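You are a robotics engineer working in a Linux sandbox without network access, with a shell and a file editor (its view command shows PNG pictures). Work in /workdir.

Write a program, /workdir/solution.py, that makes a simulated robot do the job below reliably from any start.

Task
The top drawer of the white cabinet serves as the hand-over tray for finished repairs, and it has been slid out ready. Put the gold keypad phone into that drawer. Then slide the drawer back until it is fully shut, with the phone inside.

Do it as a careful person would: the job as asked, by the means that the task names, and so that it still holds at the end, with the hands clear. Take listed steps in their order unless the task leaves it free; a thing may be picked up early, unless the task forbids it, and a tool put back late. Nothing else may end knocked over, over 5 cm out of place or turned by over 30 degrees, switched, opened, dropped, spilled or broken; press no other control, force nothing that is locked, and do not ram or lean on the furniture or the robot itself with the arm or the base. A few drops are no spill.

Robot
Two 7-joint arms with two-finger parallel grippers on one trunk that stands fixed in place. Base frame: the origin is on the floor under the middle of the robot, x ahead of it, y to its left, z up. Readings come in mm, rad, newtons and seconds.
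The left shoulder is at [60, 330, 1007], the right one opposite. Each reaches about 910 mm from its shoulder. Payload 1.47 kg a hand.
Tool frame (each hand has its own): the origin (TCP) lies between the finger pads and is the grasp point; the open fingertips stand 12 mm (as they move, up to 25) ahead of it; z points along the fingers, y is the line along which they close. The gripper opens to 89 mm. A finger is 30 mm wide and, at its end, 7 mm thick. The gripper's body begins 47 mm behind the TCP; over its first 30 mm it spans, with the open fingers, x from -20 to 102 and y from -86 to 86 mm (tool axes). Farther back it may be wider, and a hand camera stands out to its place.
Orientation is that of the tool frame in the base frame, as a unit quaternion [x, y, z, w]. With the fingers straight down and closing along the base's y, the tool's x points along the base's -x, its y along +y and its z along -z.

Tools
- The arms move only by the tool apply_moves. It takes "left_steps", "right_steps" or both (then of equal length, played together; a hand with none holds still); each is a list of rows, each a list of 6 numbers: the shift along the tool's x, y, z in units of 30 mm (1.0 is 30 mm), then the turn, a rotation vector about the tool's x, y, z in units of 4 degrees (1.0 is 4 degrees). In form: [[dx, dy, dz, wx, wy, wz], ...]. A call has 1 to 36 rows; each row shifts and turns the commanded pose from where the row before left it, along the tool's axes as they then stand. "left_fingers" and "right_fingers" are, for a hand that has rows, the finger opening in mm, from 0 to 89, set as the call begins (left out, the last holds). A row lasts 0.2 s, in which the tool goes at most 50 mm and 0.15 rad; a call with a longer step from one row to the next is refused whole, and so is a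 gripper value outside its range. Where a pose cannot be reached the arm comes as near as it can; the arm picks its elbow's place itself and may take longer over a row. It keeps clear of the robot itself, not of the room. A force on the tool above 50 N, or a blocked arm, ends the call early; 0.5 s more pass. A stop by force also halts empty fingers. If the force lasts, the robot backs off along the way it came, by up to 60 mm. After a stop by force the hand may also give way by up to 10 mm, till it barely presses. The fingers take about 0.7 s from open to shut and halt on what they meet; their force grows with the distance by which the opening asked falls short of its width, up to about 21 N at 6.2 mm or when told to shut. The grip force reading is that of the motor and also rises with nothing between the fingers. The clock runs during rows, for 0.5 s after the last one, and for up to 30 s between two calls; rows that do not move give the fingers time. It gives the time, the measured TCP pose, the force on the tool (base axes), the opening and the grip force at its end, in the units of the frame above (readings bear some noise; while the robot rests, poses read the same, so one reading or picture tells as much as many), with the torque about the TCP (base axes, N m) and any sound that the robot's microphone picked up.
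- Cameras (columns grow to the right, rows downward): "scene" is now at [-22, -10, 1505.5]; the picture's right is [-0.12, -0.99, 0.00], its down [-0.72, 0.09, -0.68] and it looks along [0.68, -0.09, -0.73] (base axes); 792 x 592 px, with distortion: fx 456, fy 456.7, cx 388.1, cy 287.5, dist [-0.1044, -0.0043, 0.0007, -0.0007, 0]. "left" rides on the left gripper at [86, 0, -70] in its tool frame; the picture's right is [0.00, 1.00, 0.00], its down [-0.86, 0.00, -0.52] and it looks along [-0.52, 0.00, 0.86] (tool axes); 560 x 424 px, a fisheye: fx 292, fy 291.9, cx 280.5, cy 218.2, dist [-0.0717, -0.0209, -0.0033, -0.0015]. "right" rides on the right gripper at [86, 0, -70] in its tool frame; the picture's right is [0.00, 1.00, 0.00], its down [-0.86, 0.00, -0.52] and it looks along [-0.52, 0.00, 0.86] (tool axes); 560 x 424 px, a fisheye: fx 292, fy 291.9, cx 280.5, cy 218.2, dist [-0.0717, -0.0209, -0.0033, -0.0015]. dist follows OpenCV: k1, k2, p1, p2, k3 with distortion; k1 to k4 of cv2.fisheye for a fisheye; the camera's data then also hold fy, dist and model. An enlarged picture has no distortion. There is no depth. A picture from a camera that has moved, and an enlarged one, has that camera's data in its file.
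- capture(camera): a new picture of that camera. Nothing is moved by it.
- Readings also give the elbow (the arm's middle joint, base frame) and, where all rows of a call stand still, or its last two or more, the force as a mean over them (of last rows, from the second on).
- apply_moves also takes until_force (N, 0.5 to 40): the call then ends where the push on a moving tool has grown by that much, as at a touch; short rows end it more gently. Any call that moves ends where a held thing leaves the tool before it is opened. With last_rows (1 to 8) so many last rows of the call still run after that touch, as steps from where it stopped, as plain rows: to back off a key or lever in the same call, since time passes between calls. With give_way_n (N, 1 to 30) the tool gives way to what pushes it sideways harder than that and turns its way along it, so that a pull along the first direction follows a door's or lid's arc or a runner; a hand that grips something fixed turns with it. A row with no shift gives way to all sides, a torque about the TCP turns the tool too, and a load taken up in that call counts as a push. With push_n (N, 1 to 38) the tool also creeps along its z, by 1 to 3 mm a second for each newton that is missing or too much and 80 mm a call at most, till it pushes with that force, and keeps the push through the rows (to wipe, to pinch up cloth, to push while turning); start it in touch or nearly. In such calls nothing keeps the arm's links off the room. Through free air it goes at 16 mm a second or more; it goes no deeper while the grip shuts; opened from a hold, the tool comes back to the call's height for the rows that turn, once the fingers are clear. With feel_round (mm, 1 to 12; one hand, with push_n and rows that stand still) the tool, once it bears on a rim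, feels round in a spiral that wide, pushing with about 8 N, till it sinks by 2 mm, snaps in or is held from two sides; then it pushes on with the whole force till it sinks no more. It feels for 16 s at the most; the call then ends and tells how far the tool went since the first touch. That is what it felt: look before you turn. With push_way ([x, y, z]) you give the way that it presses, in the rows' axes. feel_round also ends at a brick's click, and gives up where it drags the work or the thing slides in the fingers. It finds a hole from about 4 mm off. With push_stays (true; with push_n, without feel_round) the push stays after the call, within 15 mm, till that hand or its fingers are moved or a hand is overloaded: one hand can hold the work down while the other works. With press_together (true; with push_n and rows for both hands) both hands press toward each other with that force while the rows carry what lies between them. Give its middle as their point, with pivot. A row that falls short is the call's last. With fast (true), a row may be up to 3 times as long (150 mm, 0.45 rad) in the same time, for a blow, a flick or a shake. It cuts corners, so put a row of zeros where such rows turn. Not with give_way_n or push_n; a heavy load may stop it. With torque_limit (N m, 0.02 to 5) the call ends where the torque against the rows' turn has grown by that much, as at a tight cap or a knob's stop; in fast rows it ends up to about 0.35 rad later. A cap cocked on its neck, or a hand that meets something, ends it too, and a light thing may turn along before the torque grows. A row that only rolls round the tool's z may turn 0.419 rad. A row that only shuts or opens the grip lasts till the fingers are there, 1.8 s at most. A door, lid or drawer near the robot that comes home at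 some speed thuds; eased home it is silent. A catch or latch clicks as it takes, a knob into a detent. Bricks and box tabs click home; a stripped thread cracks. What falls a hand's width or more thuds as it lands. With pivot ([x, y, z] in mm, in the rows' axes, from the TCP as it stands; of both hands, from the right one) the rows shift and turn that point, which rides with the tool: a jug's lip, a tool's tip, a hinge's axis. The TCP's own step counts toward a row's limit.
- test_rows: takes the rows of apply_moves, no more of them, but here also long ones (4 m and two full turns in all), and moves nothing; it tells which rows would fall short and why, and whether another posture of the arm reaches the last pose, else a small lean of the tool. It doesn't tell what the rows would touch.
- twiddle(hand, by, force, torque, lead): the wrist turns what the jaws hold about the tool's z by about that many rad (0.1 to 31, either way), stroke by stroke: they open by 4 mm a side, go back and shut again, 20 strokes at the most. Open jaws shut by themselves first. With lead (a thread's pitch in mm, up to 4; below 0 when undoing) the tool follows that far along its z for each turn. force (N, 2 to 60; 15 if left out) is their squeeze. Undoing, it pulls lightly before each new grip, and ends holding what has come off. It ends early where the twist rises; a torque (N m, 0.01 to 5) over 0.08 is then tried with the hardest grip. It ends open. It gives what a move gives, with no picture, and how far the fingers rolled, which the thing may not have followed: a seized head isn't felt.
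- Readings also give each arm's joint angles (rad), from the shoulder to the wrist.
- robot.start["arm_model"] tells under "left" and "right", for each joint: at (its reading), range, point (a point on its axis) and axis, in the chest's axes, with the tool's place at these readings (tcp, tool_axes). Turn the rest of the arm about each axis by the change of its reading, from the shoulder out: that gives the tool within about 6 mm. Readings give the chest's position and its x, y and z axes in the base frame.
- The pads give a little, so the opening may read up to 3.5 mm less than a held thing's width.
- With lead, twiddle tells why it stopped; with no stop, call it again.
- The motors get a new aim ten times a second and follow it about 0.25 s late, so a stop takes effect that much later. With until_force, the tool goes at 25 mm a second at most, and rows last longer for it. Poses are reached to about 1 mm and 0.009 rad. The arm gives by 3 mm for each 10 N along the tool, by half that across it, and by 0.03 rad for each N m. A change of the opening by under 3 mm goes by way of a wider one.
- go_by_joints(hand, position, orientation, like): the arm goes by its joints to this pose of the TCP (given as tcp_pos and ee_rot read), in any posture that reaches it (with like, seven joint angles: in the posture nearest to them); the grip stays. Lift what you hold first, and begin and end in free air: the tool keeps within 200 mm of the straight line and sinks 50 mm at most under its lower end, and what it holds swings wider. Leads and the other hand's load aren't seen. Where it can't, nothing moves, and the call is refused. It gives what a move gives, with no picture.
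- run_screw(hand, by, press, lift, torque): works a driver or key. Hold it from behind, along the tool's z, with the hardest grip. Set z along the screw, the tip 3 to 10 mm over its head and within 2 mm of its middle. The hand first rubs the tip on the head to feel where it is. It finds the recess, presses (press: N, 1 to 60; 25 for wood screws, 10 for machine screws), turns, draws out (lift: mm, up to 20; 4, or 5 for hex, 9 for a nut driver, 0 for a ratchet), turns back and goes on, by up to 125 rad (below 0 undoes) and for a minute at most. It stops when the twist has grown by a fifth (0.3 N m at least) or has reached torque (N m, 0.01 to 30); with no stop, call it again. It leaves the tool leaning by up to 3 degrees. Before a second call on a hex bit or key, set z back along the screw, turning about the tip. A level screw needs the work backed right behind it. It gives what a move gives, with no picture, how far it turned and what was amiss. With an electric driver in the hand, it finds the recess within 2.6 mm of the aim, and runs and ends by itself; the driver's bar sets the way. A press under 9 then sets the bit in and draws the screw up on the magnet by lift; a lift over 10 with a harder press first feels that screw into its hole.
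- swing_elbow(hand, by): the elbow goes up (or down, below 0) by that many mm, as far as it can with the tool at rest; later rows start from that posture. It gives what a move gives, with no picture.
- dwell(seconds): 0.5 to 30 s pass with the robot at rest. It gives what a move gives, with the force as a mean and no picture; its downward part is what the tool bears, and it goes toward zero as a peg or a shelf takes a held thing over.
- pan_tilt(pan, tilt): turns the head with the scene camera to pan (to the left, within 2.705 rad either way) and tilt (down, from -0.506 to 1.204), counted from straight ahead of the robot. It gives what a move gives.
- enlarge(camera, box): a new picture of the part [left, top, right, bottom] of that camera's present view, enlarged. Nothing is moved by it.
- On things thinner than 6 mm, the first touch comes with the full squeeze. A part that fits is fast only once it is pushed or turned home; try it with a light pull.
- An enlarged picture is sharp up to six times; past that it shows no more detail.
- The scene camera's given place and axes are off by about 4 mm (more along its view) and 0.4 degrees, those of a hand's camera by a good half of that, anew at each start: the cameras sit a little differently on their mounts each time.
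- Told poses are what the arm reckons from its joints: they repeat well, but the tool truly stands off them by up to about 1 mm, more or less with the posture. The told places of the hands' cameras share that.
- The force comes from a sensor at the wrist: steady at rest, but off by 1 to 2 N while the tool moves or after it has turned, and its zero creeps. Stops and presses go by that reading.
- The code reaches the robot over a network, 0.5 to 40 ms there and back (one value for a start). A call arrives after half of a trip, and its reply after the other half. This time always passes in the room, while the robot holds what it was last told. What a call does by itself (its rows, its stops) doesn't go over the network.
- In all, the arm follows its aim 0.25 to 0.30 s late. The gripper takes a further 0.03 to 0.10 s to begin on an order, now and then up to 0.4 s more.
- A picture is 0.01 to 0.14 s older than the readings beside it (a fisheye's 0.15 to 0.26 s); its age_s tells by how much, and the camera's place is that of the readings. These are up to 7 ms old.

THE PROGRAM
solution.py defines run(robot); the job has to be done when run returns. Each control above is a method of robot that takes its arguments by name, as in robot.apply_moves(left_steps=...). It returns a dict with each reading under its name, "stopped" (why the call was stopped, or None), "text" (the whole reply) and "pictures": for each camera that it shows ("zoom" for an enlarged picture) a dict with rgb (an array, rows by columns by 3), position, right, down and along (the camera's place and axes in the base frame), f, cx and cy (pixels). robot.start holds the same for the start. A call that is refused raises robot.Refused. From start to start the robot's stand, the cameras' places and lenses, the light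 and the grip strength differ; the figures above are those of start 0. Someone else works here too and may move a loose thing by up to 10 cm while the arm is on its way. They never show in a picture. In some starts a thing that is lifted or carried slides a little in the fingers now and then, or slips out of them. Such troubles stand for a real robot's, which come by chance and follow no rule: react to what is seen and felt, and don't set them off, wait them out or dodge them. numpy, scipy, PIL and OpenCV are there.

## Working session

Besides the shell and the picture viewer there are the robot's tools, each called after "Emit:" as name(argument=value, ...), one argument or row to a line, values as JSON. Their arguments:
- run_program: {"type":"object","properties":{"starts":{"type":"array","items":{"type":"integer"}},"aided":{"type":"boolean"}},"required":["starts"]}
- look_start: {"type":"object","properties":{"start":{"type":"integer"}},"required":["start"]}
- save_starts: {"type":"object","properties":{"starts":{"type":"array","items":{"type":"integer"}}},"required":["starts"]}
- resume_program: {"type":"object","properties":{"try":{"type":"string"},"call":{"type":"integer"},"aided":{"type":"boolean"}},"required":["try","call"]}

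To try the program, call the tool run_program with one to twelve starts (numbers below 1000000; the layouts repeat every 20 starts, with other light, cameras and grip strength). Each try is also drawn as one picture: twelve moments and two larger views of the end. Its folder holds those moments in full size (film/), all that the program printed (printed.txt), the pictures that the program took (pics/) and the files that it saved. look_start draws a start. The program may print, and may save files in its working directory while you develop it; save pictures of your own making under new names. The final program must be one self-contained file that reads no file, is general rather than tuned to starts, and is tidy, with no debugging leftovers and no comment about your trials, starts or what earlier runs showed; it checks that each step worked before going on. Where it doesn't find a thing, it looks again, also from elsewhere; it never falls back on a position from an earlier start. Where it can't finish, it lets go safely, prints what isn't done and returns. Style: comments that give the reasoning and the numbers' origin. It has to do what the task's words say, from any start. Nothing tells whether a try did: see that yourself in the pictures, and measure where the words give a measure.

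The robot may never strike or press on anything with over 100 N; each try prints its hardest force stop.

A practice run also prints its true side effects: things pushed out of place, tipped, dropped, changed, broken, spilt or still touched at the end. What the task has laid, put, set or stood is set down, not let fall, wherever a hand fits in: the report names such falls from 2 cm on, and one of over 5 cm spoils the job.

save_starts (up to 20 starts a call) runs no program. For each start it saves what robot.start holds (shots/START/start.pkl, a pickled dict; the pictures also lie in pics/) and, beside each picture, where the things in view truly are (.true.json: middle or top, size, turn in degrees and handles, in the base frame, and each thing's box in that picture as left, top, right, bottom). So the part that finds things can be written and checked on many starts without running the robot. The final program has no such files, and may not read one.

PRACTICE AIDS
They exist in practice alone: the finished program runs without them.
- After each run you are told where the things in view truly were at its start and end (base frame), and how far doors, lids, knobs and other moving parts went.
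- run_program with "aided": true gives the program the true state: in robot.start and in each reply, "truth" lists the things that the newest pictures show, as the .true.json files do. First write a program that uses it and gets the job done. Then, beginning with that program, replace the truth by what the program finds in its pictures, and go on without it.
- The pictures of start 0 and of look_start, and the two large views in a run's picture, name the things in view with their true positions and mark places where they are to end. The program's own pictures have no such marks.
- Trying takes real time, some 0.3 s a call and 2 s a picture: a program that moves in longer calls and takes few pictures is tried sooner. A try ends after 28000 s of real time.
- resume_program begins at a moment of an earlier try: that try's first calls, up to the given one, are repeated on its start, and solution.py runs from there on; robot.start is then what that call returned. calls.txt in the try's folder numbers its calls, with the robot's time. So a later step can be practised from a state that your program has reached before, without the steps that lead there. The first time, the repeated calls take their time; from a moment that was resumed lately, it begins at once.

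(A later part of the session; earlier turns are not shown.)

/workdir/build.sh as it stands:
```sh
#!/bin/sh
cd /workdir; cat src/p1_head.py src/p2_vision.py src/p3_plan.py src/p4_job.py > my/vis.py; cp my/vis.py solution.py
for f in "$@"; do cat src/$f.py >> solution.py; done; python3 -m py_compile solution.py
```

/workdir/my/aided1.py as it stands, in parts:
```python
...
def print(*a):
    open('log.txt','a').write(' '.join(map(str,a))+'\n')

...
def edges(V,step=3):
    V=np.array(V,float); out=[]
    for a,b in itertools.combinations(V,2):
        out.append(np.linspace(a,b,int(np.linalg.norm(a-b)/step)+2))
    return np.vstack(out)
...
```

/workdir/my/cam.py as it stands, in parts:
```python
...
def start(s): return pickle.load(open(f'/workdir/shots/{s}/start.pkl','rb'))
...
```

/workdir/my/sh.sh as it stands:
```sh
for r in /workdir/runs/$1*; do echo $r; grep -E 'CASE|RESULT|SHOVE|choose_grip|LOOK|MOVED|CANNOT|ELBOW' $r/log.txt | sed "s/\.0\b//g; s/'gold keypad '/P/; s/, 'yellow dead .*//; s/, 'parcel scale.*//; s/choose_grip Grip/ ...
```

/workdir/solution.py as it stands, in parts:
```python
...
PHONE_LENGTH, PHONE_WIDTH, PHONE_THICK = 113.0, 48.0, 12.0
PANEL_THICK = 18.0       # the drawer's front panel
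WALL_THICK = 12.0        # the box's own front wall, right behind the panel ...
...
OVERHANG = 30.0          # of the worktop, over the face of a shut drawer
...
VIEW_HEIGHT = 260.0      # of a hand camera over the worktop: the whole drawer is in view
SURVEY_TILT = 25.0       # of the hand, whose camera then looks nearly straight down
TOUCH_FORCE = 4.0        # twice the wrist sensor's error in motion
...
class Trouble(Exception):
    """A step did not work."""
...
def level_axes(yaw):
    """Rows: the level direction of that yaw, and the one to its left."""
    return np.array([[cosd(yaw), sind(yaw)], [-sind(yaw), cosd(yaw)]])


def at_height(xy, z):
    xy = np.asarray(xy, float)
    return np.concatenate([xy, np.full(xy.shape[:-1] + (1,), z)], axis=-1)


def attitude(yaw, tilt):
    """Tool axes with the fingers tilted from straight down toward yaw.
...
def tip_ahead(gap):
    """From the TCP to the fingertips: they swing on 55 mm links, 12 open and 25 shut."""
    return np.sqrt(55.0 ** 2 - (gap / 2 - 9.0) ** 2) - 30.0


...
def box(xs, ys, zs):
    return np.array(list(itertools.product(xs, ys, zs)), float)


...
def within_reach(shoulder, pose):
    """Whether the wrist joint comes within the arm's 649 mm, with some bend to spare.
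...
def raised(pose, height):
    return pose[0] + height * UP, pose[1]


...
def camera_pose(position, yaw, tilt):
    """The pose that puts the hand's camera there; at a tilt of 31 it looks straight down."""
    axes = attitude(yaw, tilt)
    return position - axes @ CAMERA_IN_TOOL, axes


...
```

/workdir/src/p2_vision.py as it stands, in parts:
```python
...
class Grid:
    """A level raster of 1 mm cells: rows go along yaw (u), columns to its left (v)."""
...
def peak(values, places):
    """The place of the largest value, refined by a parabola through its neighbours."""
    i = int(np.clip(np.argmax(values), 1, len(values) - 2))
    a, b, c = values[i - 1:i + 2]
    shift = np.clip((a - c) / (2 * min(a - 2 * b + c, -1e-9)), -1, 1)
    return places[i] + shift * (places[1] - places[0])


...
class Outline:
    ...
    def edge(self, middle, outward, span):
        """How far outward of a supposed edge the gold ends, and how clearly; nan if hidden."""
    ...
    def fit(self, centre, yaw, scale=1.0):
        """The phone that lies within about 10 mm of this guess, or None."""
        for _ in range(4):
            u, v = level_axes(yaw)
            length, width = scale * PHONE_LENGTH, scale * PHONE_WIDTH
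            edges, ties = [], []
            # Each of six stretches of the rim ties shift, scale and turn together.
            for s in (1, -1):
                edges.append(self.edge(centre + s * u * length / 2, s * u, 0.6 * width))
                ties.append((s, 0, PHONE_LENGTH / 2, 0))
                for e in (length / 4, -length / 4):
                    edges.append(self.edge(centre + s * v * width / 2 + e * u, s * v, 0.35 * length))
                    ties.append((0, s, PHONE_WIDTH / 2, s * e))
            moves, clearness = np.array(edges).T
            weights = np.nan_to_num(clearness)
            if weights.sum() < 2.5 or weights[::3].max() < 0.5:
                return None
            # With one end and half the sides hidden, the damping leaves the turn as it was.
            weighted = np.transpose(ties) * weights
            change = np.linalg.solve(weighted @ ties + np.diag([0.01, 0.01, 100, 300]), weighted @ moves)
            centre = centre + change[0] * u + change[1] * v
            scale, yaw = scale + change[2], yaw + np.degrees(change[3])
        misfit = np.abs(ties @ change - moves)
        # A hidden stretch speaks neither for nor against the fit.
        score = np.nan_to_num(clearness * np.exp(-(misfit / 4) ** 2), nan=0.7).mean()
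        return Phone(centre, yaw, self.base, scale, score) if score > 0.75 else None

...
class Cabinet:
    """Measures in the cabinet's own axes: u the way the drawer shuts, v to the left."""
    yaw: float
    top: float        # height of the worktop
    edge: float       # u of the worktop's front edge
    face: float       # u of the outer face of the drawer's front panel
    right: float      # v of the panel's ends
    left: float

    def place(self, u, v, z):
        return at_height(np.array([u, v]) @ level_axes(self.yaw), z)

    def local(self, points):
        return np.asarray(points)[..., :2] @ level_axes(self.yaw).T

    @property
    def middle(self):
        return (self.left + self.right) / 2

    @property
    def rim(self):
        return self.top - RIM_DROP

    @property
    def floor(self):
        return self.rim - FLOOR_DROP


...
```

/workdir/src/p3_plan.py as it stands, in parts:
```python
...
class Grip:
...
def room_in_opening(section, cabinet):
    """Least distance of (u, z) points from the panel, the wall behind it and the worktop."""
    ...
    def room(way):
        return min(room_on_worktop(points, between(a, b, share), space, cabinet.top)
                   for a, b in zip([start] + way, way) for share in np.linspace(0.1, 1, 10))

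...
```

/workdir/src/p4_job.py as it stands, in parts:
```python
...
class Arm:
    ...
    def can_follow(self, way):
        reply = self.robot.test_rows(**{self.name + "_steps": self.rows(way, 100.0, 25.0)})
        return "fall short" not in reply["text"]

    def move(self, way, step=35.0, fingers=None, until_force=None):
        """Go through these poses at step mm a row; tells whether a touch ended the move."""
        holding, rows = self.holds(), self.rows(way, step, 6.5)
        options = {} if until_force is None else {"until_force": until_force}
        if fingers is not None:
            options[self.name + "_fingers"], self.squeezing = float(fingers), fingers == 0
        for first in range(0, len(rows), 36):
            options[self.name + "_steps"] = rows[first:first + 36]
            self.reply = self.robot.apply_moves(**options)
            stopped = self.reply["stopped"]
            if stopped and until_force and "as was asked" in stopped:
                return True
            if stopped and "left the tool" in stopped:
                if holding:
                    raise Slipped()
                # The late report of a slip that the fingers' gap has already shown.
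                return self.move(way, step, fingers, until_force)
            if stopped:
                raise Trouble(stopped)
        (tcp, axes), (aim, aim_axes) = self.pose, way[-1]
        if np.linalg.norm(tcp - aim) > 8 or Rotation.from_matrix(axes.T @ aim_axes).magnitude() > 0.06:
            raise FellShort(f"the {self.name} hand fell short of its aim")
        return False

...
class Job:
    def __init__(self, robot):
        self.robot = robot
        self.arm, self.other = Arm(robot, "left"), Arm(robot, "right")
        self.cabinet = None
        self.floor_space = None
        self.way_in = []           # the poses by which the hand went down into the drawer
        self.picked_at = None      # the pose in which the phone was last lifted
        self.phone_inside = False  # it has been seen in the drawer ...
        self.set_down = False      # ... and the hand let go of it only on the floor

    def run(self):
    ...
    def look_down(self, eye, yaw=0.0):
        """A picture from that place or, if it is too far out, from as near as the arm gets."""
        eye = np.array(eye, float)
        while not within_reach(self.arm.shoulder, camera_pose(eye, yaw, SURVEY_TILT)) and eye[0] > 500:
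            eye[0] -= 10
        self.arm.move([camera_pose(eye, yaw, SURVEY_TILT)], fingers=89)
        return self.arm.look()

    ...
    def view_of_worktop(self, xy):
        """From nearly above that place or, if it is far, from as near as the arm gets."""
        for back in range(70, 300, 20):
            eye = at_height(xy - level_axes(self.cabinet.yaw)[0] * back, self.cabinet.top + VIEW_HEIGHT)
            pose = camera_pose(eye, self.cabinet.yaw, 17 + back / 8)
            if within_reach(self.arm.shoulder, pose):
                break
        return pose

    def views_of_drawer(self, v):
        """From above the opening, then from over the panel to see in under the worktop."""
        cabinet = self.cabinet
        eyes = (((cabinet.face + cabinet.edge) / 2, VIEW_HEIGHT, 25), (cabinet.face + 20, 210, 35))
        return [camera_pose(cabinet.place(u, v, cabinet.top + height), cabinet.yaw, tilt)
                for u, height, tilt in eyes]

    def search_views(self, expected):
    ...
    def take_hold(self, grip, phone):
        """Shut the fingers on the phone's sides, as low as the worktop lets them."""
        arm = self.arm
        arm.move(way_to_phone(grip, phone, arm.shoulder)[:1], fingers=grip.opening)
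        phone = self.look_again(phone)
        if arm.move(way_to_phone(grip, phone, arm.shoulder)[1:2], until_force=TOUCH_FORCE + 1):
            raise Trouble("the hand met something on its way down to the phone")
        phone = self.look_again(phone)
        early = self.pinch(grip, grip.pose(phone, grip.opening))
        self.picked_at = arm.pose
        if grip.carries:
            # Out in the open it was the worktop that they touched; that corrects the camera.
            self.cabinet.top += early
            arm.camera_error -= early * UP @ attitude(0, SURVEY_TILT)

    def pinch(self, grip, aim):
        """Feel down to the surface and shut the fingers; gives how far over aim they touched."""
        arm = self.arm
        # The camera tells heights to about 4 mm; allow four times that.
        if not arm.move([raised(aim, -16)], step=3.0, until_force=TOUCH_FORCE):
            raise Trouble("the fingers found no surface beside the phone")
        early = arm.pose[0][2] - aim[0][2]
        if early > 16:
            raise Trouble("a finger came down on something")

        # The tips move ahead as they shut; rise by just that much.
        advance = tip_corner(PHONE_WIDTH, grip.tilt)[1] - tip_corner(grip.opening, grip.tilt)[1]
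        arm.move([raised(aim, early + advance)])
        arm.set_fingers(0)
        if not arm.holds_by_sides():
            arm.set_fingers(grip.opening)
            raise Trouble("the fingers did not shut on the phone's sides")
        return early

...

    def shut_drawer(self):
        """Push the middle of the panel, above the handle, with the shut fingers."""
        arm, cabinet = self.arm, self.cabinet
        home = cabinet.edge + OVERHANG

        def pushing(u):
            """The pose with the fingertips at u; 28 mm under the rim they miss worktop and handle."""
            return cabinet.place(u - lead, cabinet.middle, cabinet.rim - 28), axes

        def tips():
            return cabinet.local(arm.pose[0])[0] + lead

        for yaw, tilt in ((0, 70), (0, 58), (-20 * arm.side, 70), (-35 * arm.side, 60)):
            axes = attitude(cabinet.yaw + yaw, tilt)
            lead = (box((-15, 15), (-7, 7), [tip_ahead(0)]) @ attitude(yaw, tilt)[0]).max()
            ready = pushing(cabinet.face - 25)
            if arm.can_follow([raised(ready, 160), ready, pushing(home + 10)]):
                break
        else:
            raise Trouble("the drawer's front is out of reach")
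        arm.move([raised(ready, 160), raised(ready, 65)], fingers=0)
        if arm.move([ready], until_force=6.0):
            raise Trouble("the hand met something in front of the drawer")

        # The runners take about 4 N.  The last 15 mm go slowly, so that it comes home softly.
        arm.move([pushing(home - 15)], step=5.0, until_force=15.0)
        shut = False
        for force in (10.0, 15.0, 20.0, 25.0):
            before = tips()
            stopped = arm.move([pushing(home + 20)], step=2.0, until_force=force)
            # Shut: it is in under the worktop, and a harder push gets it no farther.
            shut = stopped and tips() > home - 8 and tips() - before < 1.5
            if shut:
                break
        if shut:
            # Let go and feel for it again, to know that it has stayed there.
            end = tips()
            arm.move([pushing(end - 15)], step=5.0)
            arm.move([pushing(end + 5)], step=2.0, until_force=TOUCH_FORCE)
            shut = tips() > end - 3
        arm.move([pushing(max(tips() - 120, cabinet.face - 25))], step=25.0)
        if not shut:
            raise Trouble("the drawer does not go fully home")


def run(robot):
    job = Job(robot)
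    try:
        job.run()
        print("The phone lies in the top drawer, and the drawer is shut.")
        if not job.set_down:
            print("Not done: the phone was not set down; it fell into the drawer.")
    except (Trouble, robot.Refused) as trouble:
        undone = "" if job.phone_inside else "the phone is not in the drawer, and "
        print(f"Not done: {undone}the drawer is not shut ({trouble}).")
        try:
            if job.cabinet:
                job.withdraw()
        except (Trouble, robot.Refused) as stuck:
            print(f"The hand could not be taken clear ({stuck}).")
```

Emit:
run_program(
  starts=[20,22],
  aided=true,
)

```text
start 20: the program ran to its end; ended at 530 s after 414 calls; force stops 0; side effects: keypad phone was dropped, not set down; gold keypad phone was let fall 14 cm into its place; picture: runs/015_start20/film.png
truly, at the start (base frame, mm): gold keypad phone middle [788.0, 10.0, 876.0], turned -90.0 degrees; top spares cabinet drawer inside top [736.0, 40.0, 728.0], turned -90.0 degrees; top spares cabinet drawer middle [672.0, 40.0, 744.0], slid to 200.0 (shut 0.0, open 445.0); insulating tape middle [600.0, -120.0, 738.0], turned -90.0 degrees; yellow dead cell tub middle [760.0, -175.0, 900.0], turned -90.0 degrees; phone end key middle [779.0, -5.0, 882.0], slid to -0.0 (shut 0.0, open 1.0); parcel scale tare button middle [714.0, 175.0, 889.0], slid to -0.0 (shut 0.0, open 2.0); nylon pry stick middle [576.0, 160.0, 731.0], turned -82.0 degrees
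truly, at the end (base frame, mm): gold keypad phone middle [754.0, -20.0, 735.0], turned -26.0 degrees; top spares cabinet drawer middle [872.0, 40.0, 744.0], slid to -0.0 (shut 0.0, open 445.0); phone call key middle [745.0, -5.0, 729.0], slid to -0.0 (shut 0.0, open 1.0); phone one key middle [751.0, 6.0, 729.0], slid to -0.0 (shut 0.0, open 1.0); phone four key middle [755.0, 14.0, 729.0], slid to -0.0 (shut 0.0, open 1.0); phone seven key middle [759.0, 22.0, 729.0], slid to -0.0 (shut 0.0, open 1.0); phone star key middle [763.0, 31.0, 729.0], slid to -0.0 (shut 0.0, open 1.0); parcel scale tare button middle [712.0, 179.0, 889.0], slid to -0.0 (shut 0.0, open 2.0); phone ok key middle [758.0, -12.0, 729.0], slid to -0.0 (shut 0.0, open 1.0); phone two key middle [764.0, -1.0, 729.0], slid to -0.0 (shut 0.0, open 1.0); phone five key middle [768.0, 8.0, 729.0], slid to -0.0 (shut 0.0, open 1.0); phone eight key middle [772.0, 16.0, 729.0], slid to -0.0 (shut 0.0, open 1.0); phone zero key middle [776.0, 24.0, 729.0], slid to -0.0 (shut 0.0, open 1.0); phone end key middle [771.0, -18.0, 729.0], slid to -0.0 (shut 0.0, open 1.0); phone three key middle [777.0, -7.0, 729.0], slid to -0.0 (shut 0.0, open 1.0); phone six key middle [781.0, 1.0, 729.0], slid to -0.0 (shut 0.0, open 1.0)
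truly, parts that move: top spares cabinet drawer slides from 0 (shut) to 445 (open) mm: 200 at the start, -0 to 200 on the way, -0 at the end; phone end key slides from 0 (shut) to 1 (open) mm: -0 at the start, -0 to -0 on the way, -0 at the end; parcel scale tare button slides from 0 (shut) to 2 (open) mm: -0 at the start, -0 to -0 on the way, -0 at the end; phone zero key slides from 0 (shut) to 1 (open) mm: -0 at the start, -0 to -0 on the way, -0 at the end; phone star key slides from 0 (shut) to 1 (open) mm: -0 at the start, -0 to -0 on the way, -0 at the end; phone hash key slides from 0 (shut) to 1 (open) mm: -0 at the start, -0 to -0 on the way, -0 at the end; phone eight key slides from 0 (shut) to 1 (open) mm: -0 at the start, -0 to -0 on the way, -0 at the end; phone seven key slides from 0 (shut) to 1 (open) mm: -0 at the start, -0 to -0 on the way, -0 at the end
Looking for the phone again: the phone has slipped.
Looking for the phone again: the phone has slipped.
Looking for the phone again: the phone has slipped.
Looking for the phone again: the phone has slipped.
The phone lies in the top drawer, and the drawer is shut.
Not done: the phone was not set down; it fell into the drawer.

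start 22: the program ran to its end; ended at 572 s after 438 calls; force stops 0; side effects: none; picture: runs/015_start22/film.png
truly, at the start (base frame, mm): gold keypad phone middle [738.0, 10.0, 876.0], turned -90.0 degrees; top spares cabinet drawer inside top [686.0, 40.0, 728.0], turned -90.0 degrees; top spares cabinet drawer middle [622.0, 40.0, 744.0], slid to 200.0 (shut 0.0, open 445.0); yellow dead cell tub middle [710.0, -175.0, 900.0], turned -90.0 degrees; insulating tape middle [550.0, -120.0, 738.0], turned -90.0 degrees; parcel scale tare button middle [664.0, 175.0, 889.0], slid to -0.0 (shut 0.0, open 2.0); phone end key middle [729.0, -5.0, 882.0], slid to -0.0 (shut 0.0, open 1.0)
truly, at the end (base frame, mm): gold keypad phone middle [760.0, 11.0, 734.0], turned -41.0 degrees; top spares cabinet drawer middle [822.0, 40.0, 744.0], slid to -0.0 (shut 0.0, open 445.0); parcel scale tare button middle [663.0, 180.0, 889.0], slid to -0.0 (shut 0.0, open 2.0); phone star key middle [717.0, -17.0, 740.0], slid to -0.0 (shut 0.0, open 1.0); phone seven key middle [723.0, -10.0, 740.0], slid to -0.0 (shut 0.0, open 1.0); phone four key middle [729.0, -3.0, 740.0], slid to -0.0 (shut 0.0, open 1.0); phone zero key middle [728.0, -27.0, 740.0], slid to -0.0 (shut 0.0, open 1.0); phone one key middle [735.0, 4.0, 740.0], slid to -0.0 (shut 0.0, open 1.0); phone eight key middle [734.0, -20.0, 740.0], slid to -0.0 (shut 0.0, open 1.0); phone call key middle [743.0, 13.0, 740.0], slid to -0.0 (shut 0.0, open 1.0); phone five key middle [740.0, -13.0, 740.0], slid to -0.0 (shut 0.0, open 1.0); phone hash key middle [739.0, -36.0, 740.0], slid to -0.0 (shut 0.0, open 1.0); phone two key middle [746.0, -6.0, 740.0], slid to -0.0 (shut 0.0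, open 1.0); phone nine key middle [745.0, -29.0, 740.0], slid to -0.0 (shut 0.0, open 1.0); phone ok key middle [754.0, 4.0, 740.0], slid to -0.0 (shut 0.0, open 1.0); nylon pry stick middle [726.0, 160.0, 731.0], turned -82.0 degrees
truly, parts that move: top spares cabinet drawer slides from 0 (shut) to 445 (open) mm: 200 at the start, -0 to 200 on the way, -0 at the end; parcel scale tare button slides from 0 (shut) to 2 (open) mm: -0 at the start, -0 to -0 on the way, -0 at the end; phone end key slides from 0 (shut) to 1 (open) mm: -0 at the start, -0 to -0 on the way, -0 at the end; phone hash key slides from 0 (shut) to 1 (open) mm: -0 at the start, -0 to -0 on the way, -0 at the end; phone zero key slides from 0 (shut) to 1 (open) mm: -0 at the start, -0 to -0 on the way, -0 at the end; phone star key slides from 0 (shut) to 1 (open) mm: -0 at the start, -0 to -0 on the way, -0 at the end; phone nine key slides from 0 (shut) to 1 (open) mm: -0 at the start, -0 to -0 on the way, -0 at the end; phone eight key slides from 0 (shut) to 1 (open) mm: -0 at the start, -0 to -0 on the way, -0 at the end
The phone lies in the top drawer, and the drawer is shut.
```

```bash
cd /workdir && sh my/sh.sh 015 | cut -c1-700; grep -n -E "gap 4[0-9]\.[0-9] [0-7]\.[0-9] " runs/015*/log.txt | cut -c1-200; grep -B1 -h REST runs/015*/log.txt | awk '/^mv/{t=$3} /^REST/{ if ($2>t+0.3) print t, $0}' | cut -c1-200
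```

```text
/workdir/runs/015_start20

CASE (0, 95, 0) {P: ([788, 106, 876], -90)} (180, 58, 44, 68) (0, 40, 0, 68) ok 
CASE (0, -85, 0) {P: ([789, -76, 876], -90)} (0, 58, 44, 59) (180, 40, 0, 68) ok 
CASE (95, 0, 0) {P: ([884, 10, 876], -90) (0, 40, 44, 68) (0, 40, 0, 68) (180, 40, 0, 68) ok 
CASE (-50, -80, 15) {P: ([740, -70, 876], -75)} (0, 40, 44, 59) (0, 40, 0, 68) ok 
CASE (-50, 85, -15) {P: ([739, 93, 876], -107)} (180, 50, 44, 59) (180, 40, 0, 68) (0, 40, 0, 68) (180, 40, 0, 68) RESULT in the drawer 
/workdir/runs/015_start22

CASE (0, 95, 0) {P: ([741, 105, 876], -90)} ((15), 58, 44, 74) (0, 40, 0, 68) ok 
CASE (0, -85, 0) {P: ([739, -74, 876], -90)} (0, 50, 44, 59) (0, 40, 0, 68) ok 
CASE (95, 0, 0) {P: ([833, 11, 876], -90) (0, 45, 0, 68) ok 
CASE (-50, -80, 15) {P: ([688, -70, 876], -76)} (0, 50, 12, 68) ok 
CASE (-50, 85, -15) {P: ([689, 95, 876], -105)} (0, 50, 44, 59) (0, 40, 0, 68) ok 
CASE (-30, 0, 35) {P: ([708, 10, 876], -55)} (0, 40, 0, 68) ok 
CASE (-30, 0, -35) {P: ([708, 12, 876], -125)} (0, 40, 0, 68) ok (180, 40, 0, 68) MOVED nylon pry stick [200.   0.   0.] before 571.8 
115.6 REST 117.1 [515.6, 39.5, 1030.6] [86.0, 298.9, 1301.9] [0.007, -0.054, 0.632, 2.037, -0.312, 0.815, 0.826] None
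407.4 REST 408.9 [515.4, 39.9, 1030.3] [86.1, 300.1, 1302.0] [0.061, -0.056, 0.578, 2.042, -0.314, 0.81, 0.819] None
500.6 REST 502.6 [515.0, 39.7, 1030.8] [86.0, 298.1, 1302.0] [-0.019, -0.056, 0.66, 2.037, -0.312, 0.817, 0.819] None
139.8 REST 142.0 [466.2, 39.3, 1030.4] [104.1, -290.0, 1299.1] [0.08, 0.031, 0.777, 1.941, -0.438, 0.93, 1.075] None
254.2 REST 256.3 [465.9, 39.0, 1030.8] [102.1, -290.1, 1299.1] [0.099, 0.028, 0.756, 1.944, -0.433, 0.925, 1.065] None
360.7 REST 362.2 [466.0, 39.1, 1030.1] [101.9, -290.0, 1299.1] [0.108, 0.026, 0.747, 1.948, -0.431, 0.922, 1.068] None
501.7 REST 503.1 [466.1, 38.9, 1030.6] [101.9, -289.9, 1299.0] [0.052, 0.028, 0.803, 1.948, -0.438, 0.922, 1.072] None
542.6 REST 544.5 [466.0, 39.6, 1031.0] [104.2, -291.1, 1299.1] [-0.11, 0.035, 0.969, 1.944, -0.443, 0.927, 1.079] None
```

```bash
cd /workdir && python3 - <<'EOF'
def edit(p, pairs):
    s=open(p).read()
    for a,b in pairs:
        assert s.count(a)==1, (p, a, s.count(a))
        s=s.replace(a,b)
    open(p,'w').write(s)

p='src/p4_job.py'; s=open(p).read()
a=s.index('    def shut_drawer'); b=s.index('\ndef run(robot)')
s=s[:a]+'''    def shut_drawer(self):
        """Push the middle of the panel, above the handle, with the shut fingers."""
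        arm, cabinet = self.arm, self.cabinet
        for yaw, tilt in ((0, 70), (0, 58), (-20 * arm.side, 70), (-35 * arm.side, 60)):
            lead = (box((-15, 15), (-7, 7), [tip_ahead(0)]) @ attitude(yaw, tilt)[0]).max()
            home = cabinet.edge + OVERHANG - lead
            # 28 mm under the rim the fingers miss both the worktop and the handle.
            ready = (cabinet.place(cabinet.face - lead - 25, cabinet.middle, cabinet.rim - 28),
                     attitude(cabinet.yaw + yaw, tilt))
            if arm.can_follow([raised(ready, 160), ready, cabinet.slid(ready, home + 10)]):
                break
        else:
            raise Trouble("the drawer's front is out of reach")
        arm.move([raised(ready, 160), raised(ready, 65)], fingers=0)
        if arm.move([ready], until_force=TOUCH_FORCE + 2):
            raise Trouble("the hand met something in front of the drawer")
        try:
            self.push_home(ready, home)
        finally:
            clear = max(self.depth() - 120, cabinet.local(ready[0])[0])
            arm.move([cabinet.slid(ready, clear)], step=25.0)

    def depth(self):
        return self.cabinet.local(self.arm.pose[0])[0]

    def push_home(self, ready, home):
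        """Ease the drawer to its stop, where the TCP should come to a depth of about home."""
        def push(depth, step, force=None):
            return self.arm.move([self.cabinet.slid(ready, depth)], step, until_force=force)

        # The runners take about 4 N.  The last 15 mm go slowly, so that it comes home softly.
        push(home - 15, 5.0, 15.0)
        for force in (10.0, 15.0, 20.0, 25.0):
            before = self.depth()
            # Shut: it is in under the worktop, and a harder push gets it no farther.
            if push(home + 20, 2.0, force) and home - 8 < self.depth() < before + 1.5:
                break
        else:
            raise Trouble("the drawer does not go fully home")

        # Let go and feel for it again, to know that it has stayed there.
        end = self.depth()
        push(end - 15, 5.0)
        push(end + 5, 2.0, TOUCH_FORCE)
        if self.depth() < end - 3:
            raise Trouble("the drawer does not stay shut")

'''+s[b:]
open(p,'w').write(s)

edit('src/p4_job.py', [
('''        if np.linalg.norm(tcp - aim) > 8 or Rotation.from_matrix(axes.T @ aim_axes).magnitude() > 0.06:
''','''        askew = Rotation.from_matrix(axes.T @ aim_axes).magnitude()
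        # Several times the 1 mm and 0.009 rad to which poses are reached.
        if np.linalg.norm(tcp - aim) > 8 or askew > 0.06:
'''),
('''        eye = np.array(eye, float)
        while not within_reach(self.arm.shoulder, camera_pose(eye, yaw, SURVEY_TILT)) and eye[0] > 500:
            eye[0] -= 10
        self.arm.move([camera_pose(eye, yaw, SURVEY_TILT)], fingers=89)
''','''        tcp, axes = camera_pose(eye, yaw, SURVEY_TILT)
        while not within_reach(self.arm.shoulder, (tcp, axes)) and tcp[0] > 450:
            tcp[0] -= 10
        self.arm.move([(tcp, axes)], fingers=89)
'''),
('''        for back in range(70, 300, 20):
            eye = at_height(xy - level_axes(self.cabinet.yaw)[0] * back, self.cabinet.top + VIEW_HEIGHT)
            pose = camera_pose(eye, self.cabinet.yaw, 17 + back / 8)
''','''        cabinet = self.cabinet
        for back in range(70, 300, 20):
            eye = at_height(xy - level_axes(cabinet.yaw)[0] * back, cabinet.top + VIEW_HEIGHT)
            pose = camera_pose(eye, cabinet.yaw, 17 + back / 8)
'''),
('''        early = self.pinch(grip, grip.pose(phone, grip.opening))
        self.picked_at = arm.pose
''','''        early = self.pinch(grip, grip.pose(phone, grip.opening))
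'''),
('''        arm.move([raised(aim, early + advance)])
''','''        arm.move([raised(aim, early + advance)])
        self.picked_at = arm.pose
'''),
('''# the pose in which the phone was last lifted''','''# the pose in which a held phone rests on the worktop'''),
])
edit('src/p2_vision.py', [
('''    @property
    def middle(self):''','''    def slid(self, pose, u):
        """That pose, shifted along the runners to u."""
        return pose[0] + self.place(u - self.local(pose[0])[0], 0.0, 0.0), pose[1]

    @property
    def middle(self):'''),
])
EOF
./build.sh; awk 'length>100{print FNR": "$0}' solution.py
```

```text
307:         return peak(fall * (steps == count), offsets[3:-3]), np.clip((fall.max() - 0.04) / 0.08, 0, 1)
320:                     edges.append(self.edge(centre + s * v * width / 2 + e * u, s * v, 0.35 * length))
328:             change = np.linalg.solve(weighted @ ties + np.diag([0.01, 0.01, 100, 300]), weighted @ moves)
454:     return np.where(counts > 60, ranked[np.arange(len(counts)), (share * counts).astype(int)], np.nan)
554:         passing = eye_u + (u - eye_u) * (eye_z - cabinet.top) / (eye_z - cabinet.floor - PHONE_THICK)
566:         self.distance = ndimage.distance_transform_edt(~taken) - ndimage.distance_transform_edt(taken)
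577:     grid = Grid((0, 0), cabinet.yaw, (cabinet.face + PANEL_THICK + WALL_THICK + 15, cabinet.edge + 35),
704:     return sorted((grip for grip in grips if within_reach(shoulder, grip.pose(phone, grip.opening))),
727:         distance = np.hypot(np.maximum(du, 0), np.maximum(dz, 0)) + np.minimum(np.maximum(du, dz), 0)
739:     rooms = [room_in_opening(section + at_height(us[:, None], z)[:, None], cabinet) for z in heights]
796:     ways = [[end]] + [[(start[0] + share * run * outward, start[1]), end] for share in (0.4, 0.7, 1)]
918:         """Wait high in front of the own shoulder, out of the head's view and the other arm's way."""
1044:             worktop = [self.view_of_worktop(cabinet.place(max(u, cabinet.edge + 60), across, 0)[:2])]
1180:         """Go down into the drawer by feel; tells whether the phone has come to rest on its floor."""
```

```bash
cd /workdir && python3 - <<'EOF'
def edit(p, pairs):
    s=open(p).read()
    for a,b in pairs:
        assert s.count(a)==1, (p, a, s.count(a))
        s=s.replace(a,b)
    open(p,'w').write(s)
edit('src/p2_vision.py', [
('''        return peak(fall * (steps == count), offsets[3:-3]), np.clip((fall.max() - 0.04) / 0.08, 0, 1)
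''','''        clearness = np.interp(fall.max(), (0.04, 0.12), (0, 1))
        return peak(fall * (steps == count), offsets[3:-3]), clearness
'''),
('''                    edges.append(self.edge(centre + s * v * width / 2 + e * u, s * v, 0.35 * length))
''','''                    middle = centre + s * v * width / 2 + e * u
                    edges.append(self.edge(middle, s * v, 0.35 * length))
'''),
('''            weighted = np.transpose(ties) * weights
            change = np.linalg.solve(weighted @ ties + np.diag([0.01, 0.01, 100, 300]), weighted @ moves)
''','''            weighted, damping = np.transpose(ties) * weights, np.diag([0.01, 0.01, 100, 300])
            change = np.linalg.solve(weighted @ ties + damping, weighted @ moves)
'''),
('''    return np.where(counts > 60, ranked[np.arange(len(counts)), (share * counts).astype(int)], np.nan)
''','''    quantiles = ranked[np.arange(len(counts)), (share * counts).astype(int)]
    return np.where(counts > 60, quantiles, np.nan)
'''),
('''        passing = eye_u + (u - eye_u) * (eye_z - cabinet.top) / (eye_z - cabinet.floor - PHONE_THICK)
''','''        passing = np.interp(cabinet.top, (cabinet.floor + PHONE_THICK, eye_z), (u, eye_u))
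'''),
('''        self.distance = ndimage.distance_transform_edt(~taken) - ndimage.distance_transform_edt(taken)
''','''        self.distance = (ndimage.distance_transform_edt(~taken)
                         - ndimage.distance_transform_edt(taken))
'''),
('''    grid = Grid((0, 0), cabinet.yaw, (cabinet.face + PANEL_THICK + WALL_THICK + 15, cabinet.edge + 35),
''','''    grid = Grid((0, 0), cabinet.yaw,
                (cabinet.face + PANEL_THICK + WALL_THICK + 15, cabinet.edge + 35),
'''),
])
edit('src/p3_plan.py', [
('''    return sorted((grip for grip in grips if within_reach(shoulder, grip.pose(phone, grip.opening))),
                  key=crowding)
''','''    in_reach = [grip for grip in grips if within_reach(shoulder, grip.pose(phone, grip.opening))]
    return sorted(in_reach, key=crowding)
'''),
('''        distance = np.hypot(np.maximum(du, 0), np.maximum(dz, 0)) + np.minimum(np.maximum(du, dz), 0)
''','''        distance = np.where((du > 0) & (dz > 0), np.hypot(du, dz), np.maximum(du, dz))
'''),
('''    rooms = [room_in_opening(section + at_height(us[:, None], z)[:, None], cabinet) for z in heights]
''','''    rooms = [room_in_opening(section + at_height(us[:, None], z)[:, None], cabinet)
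             for z in heights]
'''),
('''    ways = [[end]] + [[(start[0] + share * run * outward, start[1]), end] for share in (0.4, 0.7, 1)]
    return max(ways, key=lambda way: min(room(way), 6.0))
''','''    detours = [[(start[0] + share * run * outward, start[1]), end] for share in (0.4, 0.7, 1)]
    return max([[end]] + detours, key=lambda way: min(room(way), 6.0))
'''),
])
edit('src/p4_job.py', [
('''"""Wait high in front of the own shoulder, out of the head's view and the other arm's way."""''','''"""Wait high before the own shoulder, out of the head's view and the other arm's way."""'''),
('''            worktop = [self.view_of_worktop(cabinet.place(max(u, cabinet.edge + 60), across, 0)[:2])]
            drawer = self.views_of_drawer(across)
''','''            place = cabinet.place(max(u, cabinet.edge + 60), across, 0)[:2]
            worktop, drawer = [self.view_of_worktop(place)], self.views_of_drawer(across)
'''),
('''"""Go down into the drawer by feel; tells whether the phone has come to rest on its floor."""''','''"""Go down into the drawer by feel; tells whether the phone now rests on its floor."""'''),
])
EOF
./build.sh; awk 'length>100{print FNR": "$0}' solution.py; python3 - <<'EOF'
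import ast,re,builtins
src=open('/workdir/solution.py').read(); t=ast.parse(src)
names=[n.name for n in ast.walk(t) if isinstance(n,(ast.FunctionDef,ast.ClassDef))]+[x.id for n in t.body if isinstance(n,ast.Assign) for x in ast.walk(n.targets[0]) if isinstance(x,ast.Name)]
print('used once:',[n for n in set(names) if len(re.findall(r'\b'+n+r'\b',src))<2])
for f in ast.walk(t):
    if isinstance(f,ast.FunctionDef):
        st={x.id for x in ast.walk(f) if isinstance(x,ast.Name) and isinstance(x.ctx,ast.Store)}|{a.arg for a in f.args.args}
        ld={x.id for x in ast.walk(f) if isinstance(x,ast.Name) and isinstance(x.ctx,ast.Load)}
        if st-ld-{'_','self'}: print(f.name, st-ld)
print(len(src.splitlines()))
EOF
grep -n -i -E "start [0-9]|trial|earlier run|debug|log\.txt|open\(|truth" solution.py; sed -n '/one arm/,/def head_pictures/p' solution.py
```

```text
used once: []
1303
1092:                    self.draw_into_the_open(grip, phone, space)
1148:    def draw_into_the_open(self, grip, phone, space):
# ---------------------------------------------------------------- one arm

class Arm:
    """One arm, moved through poses (TCP place, tool axes) given in the base frame."""

    def __init__(self, robot, name):
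        self.robot, self.name, self.reply = robot, name, robot.start
        self.side = 1 if name == "left" else -1
        self.shoulder = (np.array(robot.start["chest position"])
                         + robot.start["arm_model"][name]["point"][0])
        self.camera_error = np.zeros(3)    # of its told place, in the tool frame
        self.posture = None                # its joint angles when it first came to rest
        self.squeezing = False             # the fingers were last told to shut

    @property
    def pose(self):
        return (np.array(self.reply[self.name + "_tcp_pos"], float),
                Rotation.from_quat(self.reply[self.name + "_ee_rot"]).as_matrix())

    @property
    def gap(self):
        return float(np.clip(self.reply[self.name + "_finger_gap"], 0, 89))

    def holds(self):
        """Whether anything is between the fingers.

        Slack fingers read the same gap with the phone as just after losing it, so
        the gap counts only once they bear on something, if only on each other.
        """
        for _ in range(6):
            if not self.squeezing or self.reply[self.name + "_gripper_force"] > 8:
                break
            self.reply = self.robot.dwell(seconds=0.5)
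        return self.squeezing and self.gap > PHONE_THICK / 2

    def holds_by_sides(self):
        return self.holds() and abs(self.gap - PHONE_WIDTH) < 5

    def rows(self, way, step, turn_step):
        """Straight, evenly turning rows through these poses, in apply_moves' units."""
        rows, here = [], self.pose
        for end in way:
            turn = Rotation.from_matrix(here[1].T @ end[1]).as_rotvec(degrees=True)
            shift = end[0] - here[0]
            count = int(max(np.linalg.norm(shift) / step, np.linalg.norm(turn) / turn_step)) + 1
            for i in range(count):
                axes = between(here, end, i / count)[1]
                rows.append(np.append(shift @ axes / 30.0, turn / 4.0) / count)
            here = end
        return np.array(rows).tolist()

    def can_follow(self, way):
        reply = self.robot.test_rows(**{self.name + "_steps": self.rows(way, 100.0, 25.0)})
        return "fall short" not in reply["text"]

    def move(self, way, step=35.0, fingers=None, until_force=None):
        """Go through these poses at step mm a row; tells whether a touch ended the move."""
        holding, rows = self.holds(), self.rows(way, step, 6.5)
        options = {} if until_force is None else {"until_force": until_force}
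        if fingers is not None:
            options[self.name + "_fingers"], self.squeezing = float(fingers), fingers == 0
        for first in range(0, len(rows), 36):
            options[self.name + "_steps"] = rows[first:first + 36]
            self.reply = self.robot.apply_moves(**options)
            stopped = self.reply["stopped"]
            if stopped and until_force and "as was asked" in stopped:
                return True
            if stopped and "left the tool" in stopped:
                if holding:
                    raise Slipped()
                # The late report of a slip that the fingers' gap has already shown.
                return self.move(way, step, fingers, until_force)
            if stopped:
                raise Trouble(stopped)
        (tcp, axes), (aim, aim_axes) = self.pose, way[-1]
        askew = Rotation.from_matrix(axes.T @ aim_axes).magnitude()
        # Several times the 1 mm and 0.009 rad to which poses are reached.
        if np.linalg.norm(tcp - aim) > 8 or askew > 0.06:
            raise FellShort(f"the {self.name} hand fell short of its aim")
        return False

    def set_fingers(self, gap):
        self.move([self.pose], fingers=gap)

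    def look(self, held=()):
        """A picture from the hand, with the hand itself and what it holds masked out."""
        # A picture is up to 0.26 s older than its told place, so the arm settles first.
        self.reply = self.robot.dwell(seconds=0.5)
        picture = dict(self.robot.capture(camera=self.name)["pictures"][self.name])
        tcp, axes = self.pose
        parts = gripper_parts(self.gap) + list(held)
        picture["usable"] = usable_pixels(picture, [part @ axes.T + tcp for part in parts])
        picture["position"] = np.array(picture["position"], float) - axes @ self.camera_error
        return picture

    def rest_at(self, pose):
        """Come to this pose in free air, in the posture that the arm first had there.

        A flat reach lets the elbow sink inward, where the joints have little travel left.
        """
        with suppress(FellShort):
            self.move([pose])
        joints = list(self.reply[self.name + "_joint angles"])
        self.posture = self.posture or joints
        if np.abs(np.subtract(joints, self.posture)).max() > np.radians(35):
            self.reply = self.robot.go_by_joints(
                hand=self.name, position=pose[0].tolist(), like=self.posture,
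                orientation=Rotation.from_matrix(pose[1]).as_quat().tolist())

    def park(self):
        """Wait high before the own shoulder, out of the head's view and the other arm's way."""
        axes = self.pose[1]
        heading = np.degrees(np.arctan2(axes[0, 1], -axes[1, 1]))
        self.move([(self.shoulder + (270, self.side * 20, 100), attitude(heading, 0))])

    def turn_camera_ahead(self):
        """Roll a hand that points down till its camera is on the far side."""
        tcp, axes = self.pose
        if axes[0, 0] > 0:
            return
        for via in (-90 * self.side, 90 * self.side):
            way = [(tcp, attitude(via, 0)), (tcp, attitude(0, 0))]
            if self.can_follow(way):
                self.move(way, fingers=89)
                return
        raise Trouble(f"the {self.name} wrist cannot be turned round")


# ---------------------------------------------------------------- the job

class Job:
    def __init__(self, robot):
        self.robot = robot
        self.arm, self.other = Arm(robot, "left"), Arm(robot, "right")
        self.cabinet = None
        self.floor_space = None
        self.way_in = []           # the poses by which the hand went down into the drawer
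        self.picked_at = None      # the pose in which a held phone rests on the worktop
        self.phone_inside = False  # it has been seen in the drawer ...
        self.set_down = False      # ... and the hand let go of it only on the floor

    def run(self):
        self.other.park()
        self.arm.park()
        phone = self.spot_phone()
        if phone.xy[1] < 0:
            self.arm, self.other = self.other, self.arm
        self.arm.turn_camera_ahead()
        self.survey(phone)
        self.rest()
        self.stow_phone(phone.xy)
        self.shut_drawer()

    def rest(self):
        """Between steps the hand waits high over the drawer, where nothing is near it."""
        self.arm.rest_at(self.views_of_drawer(self.cabinet.middle)[0])

    # ---- looking

    def head_pictures(self):
```

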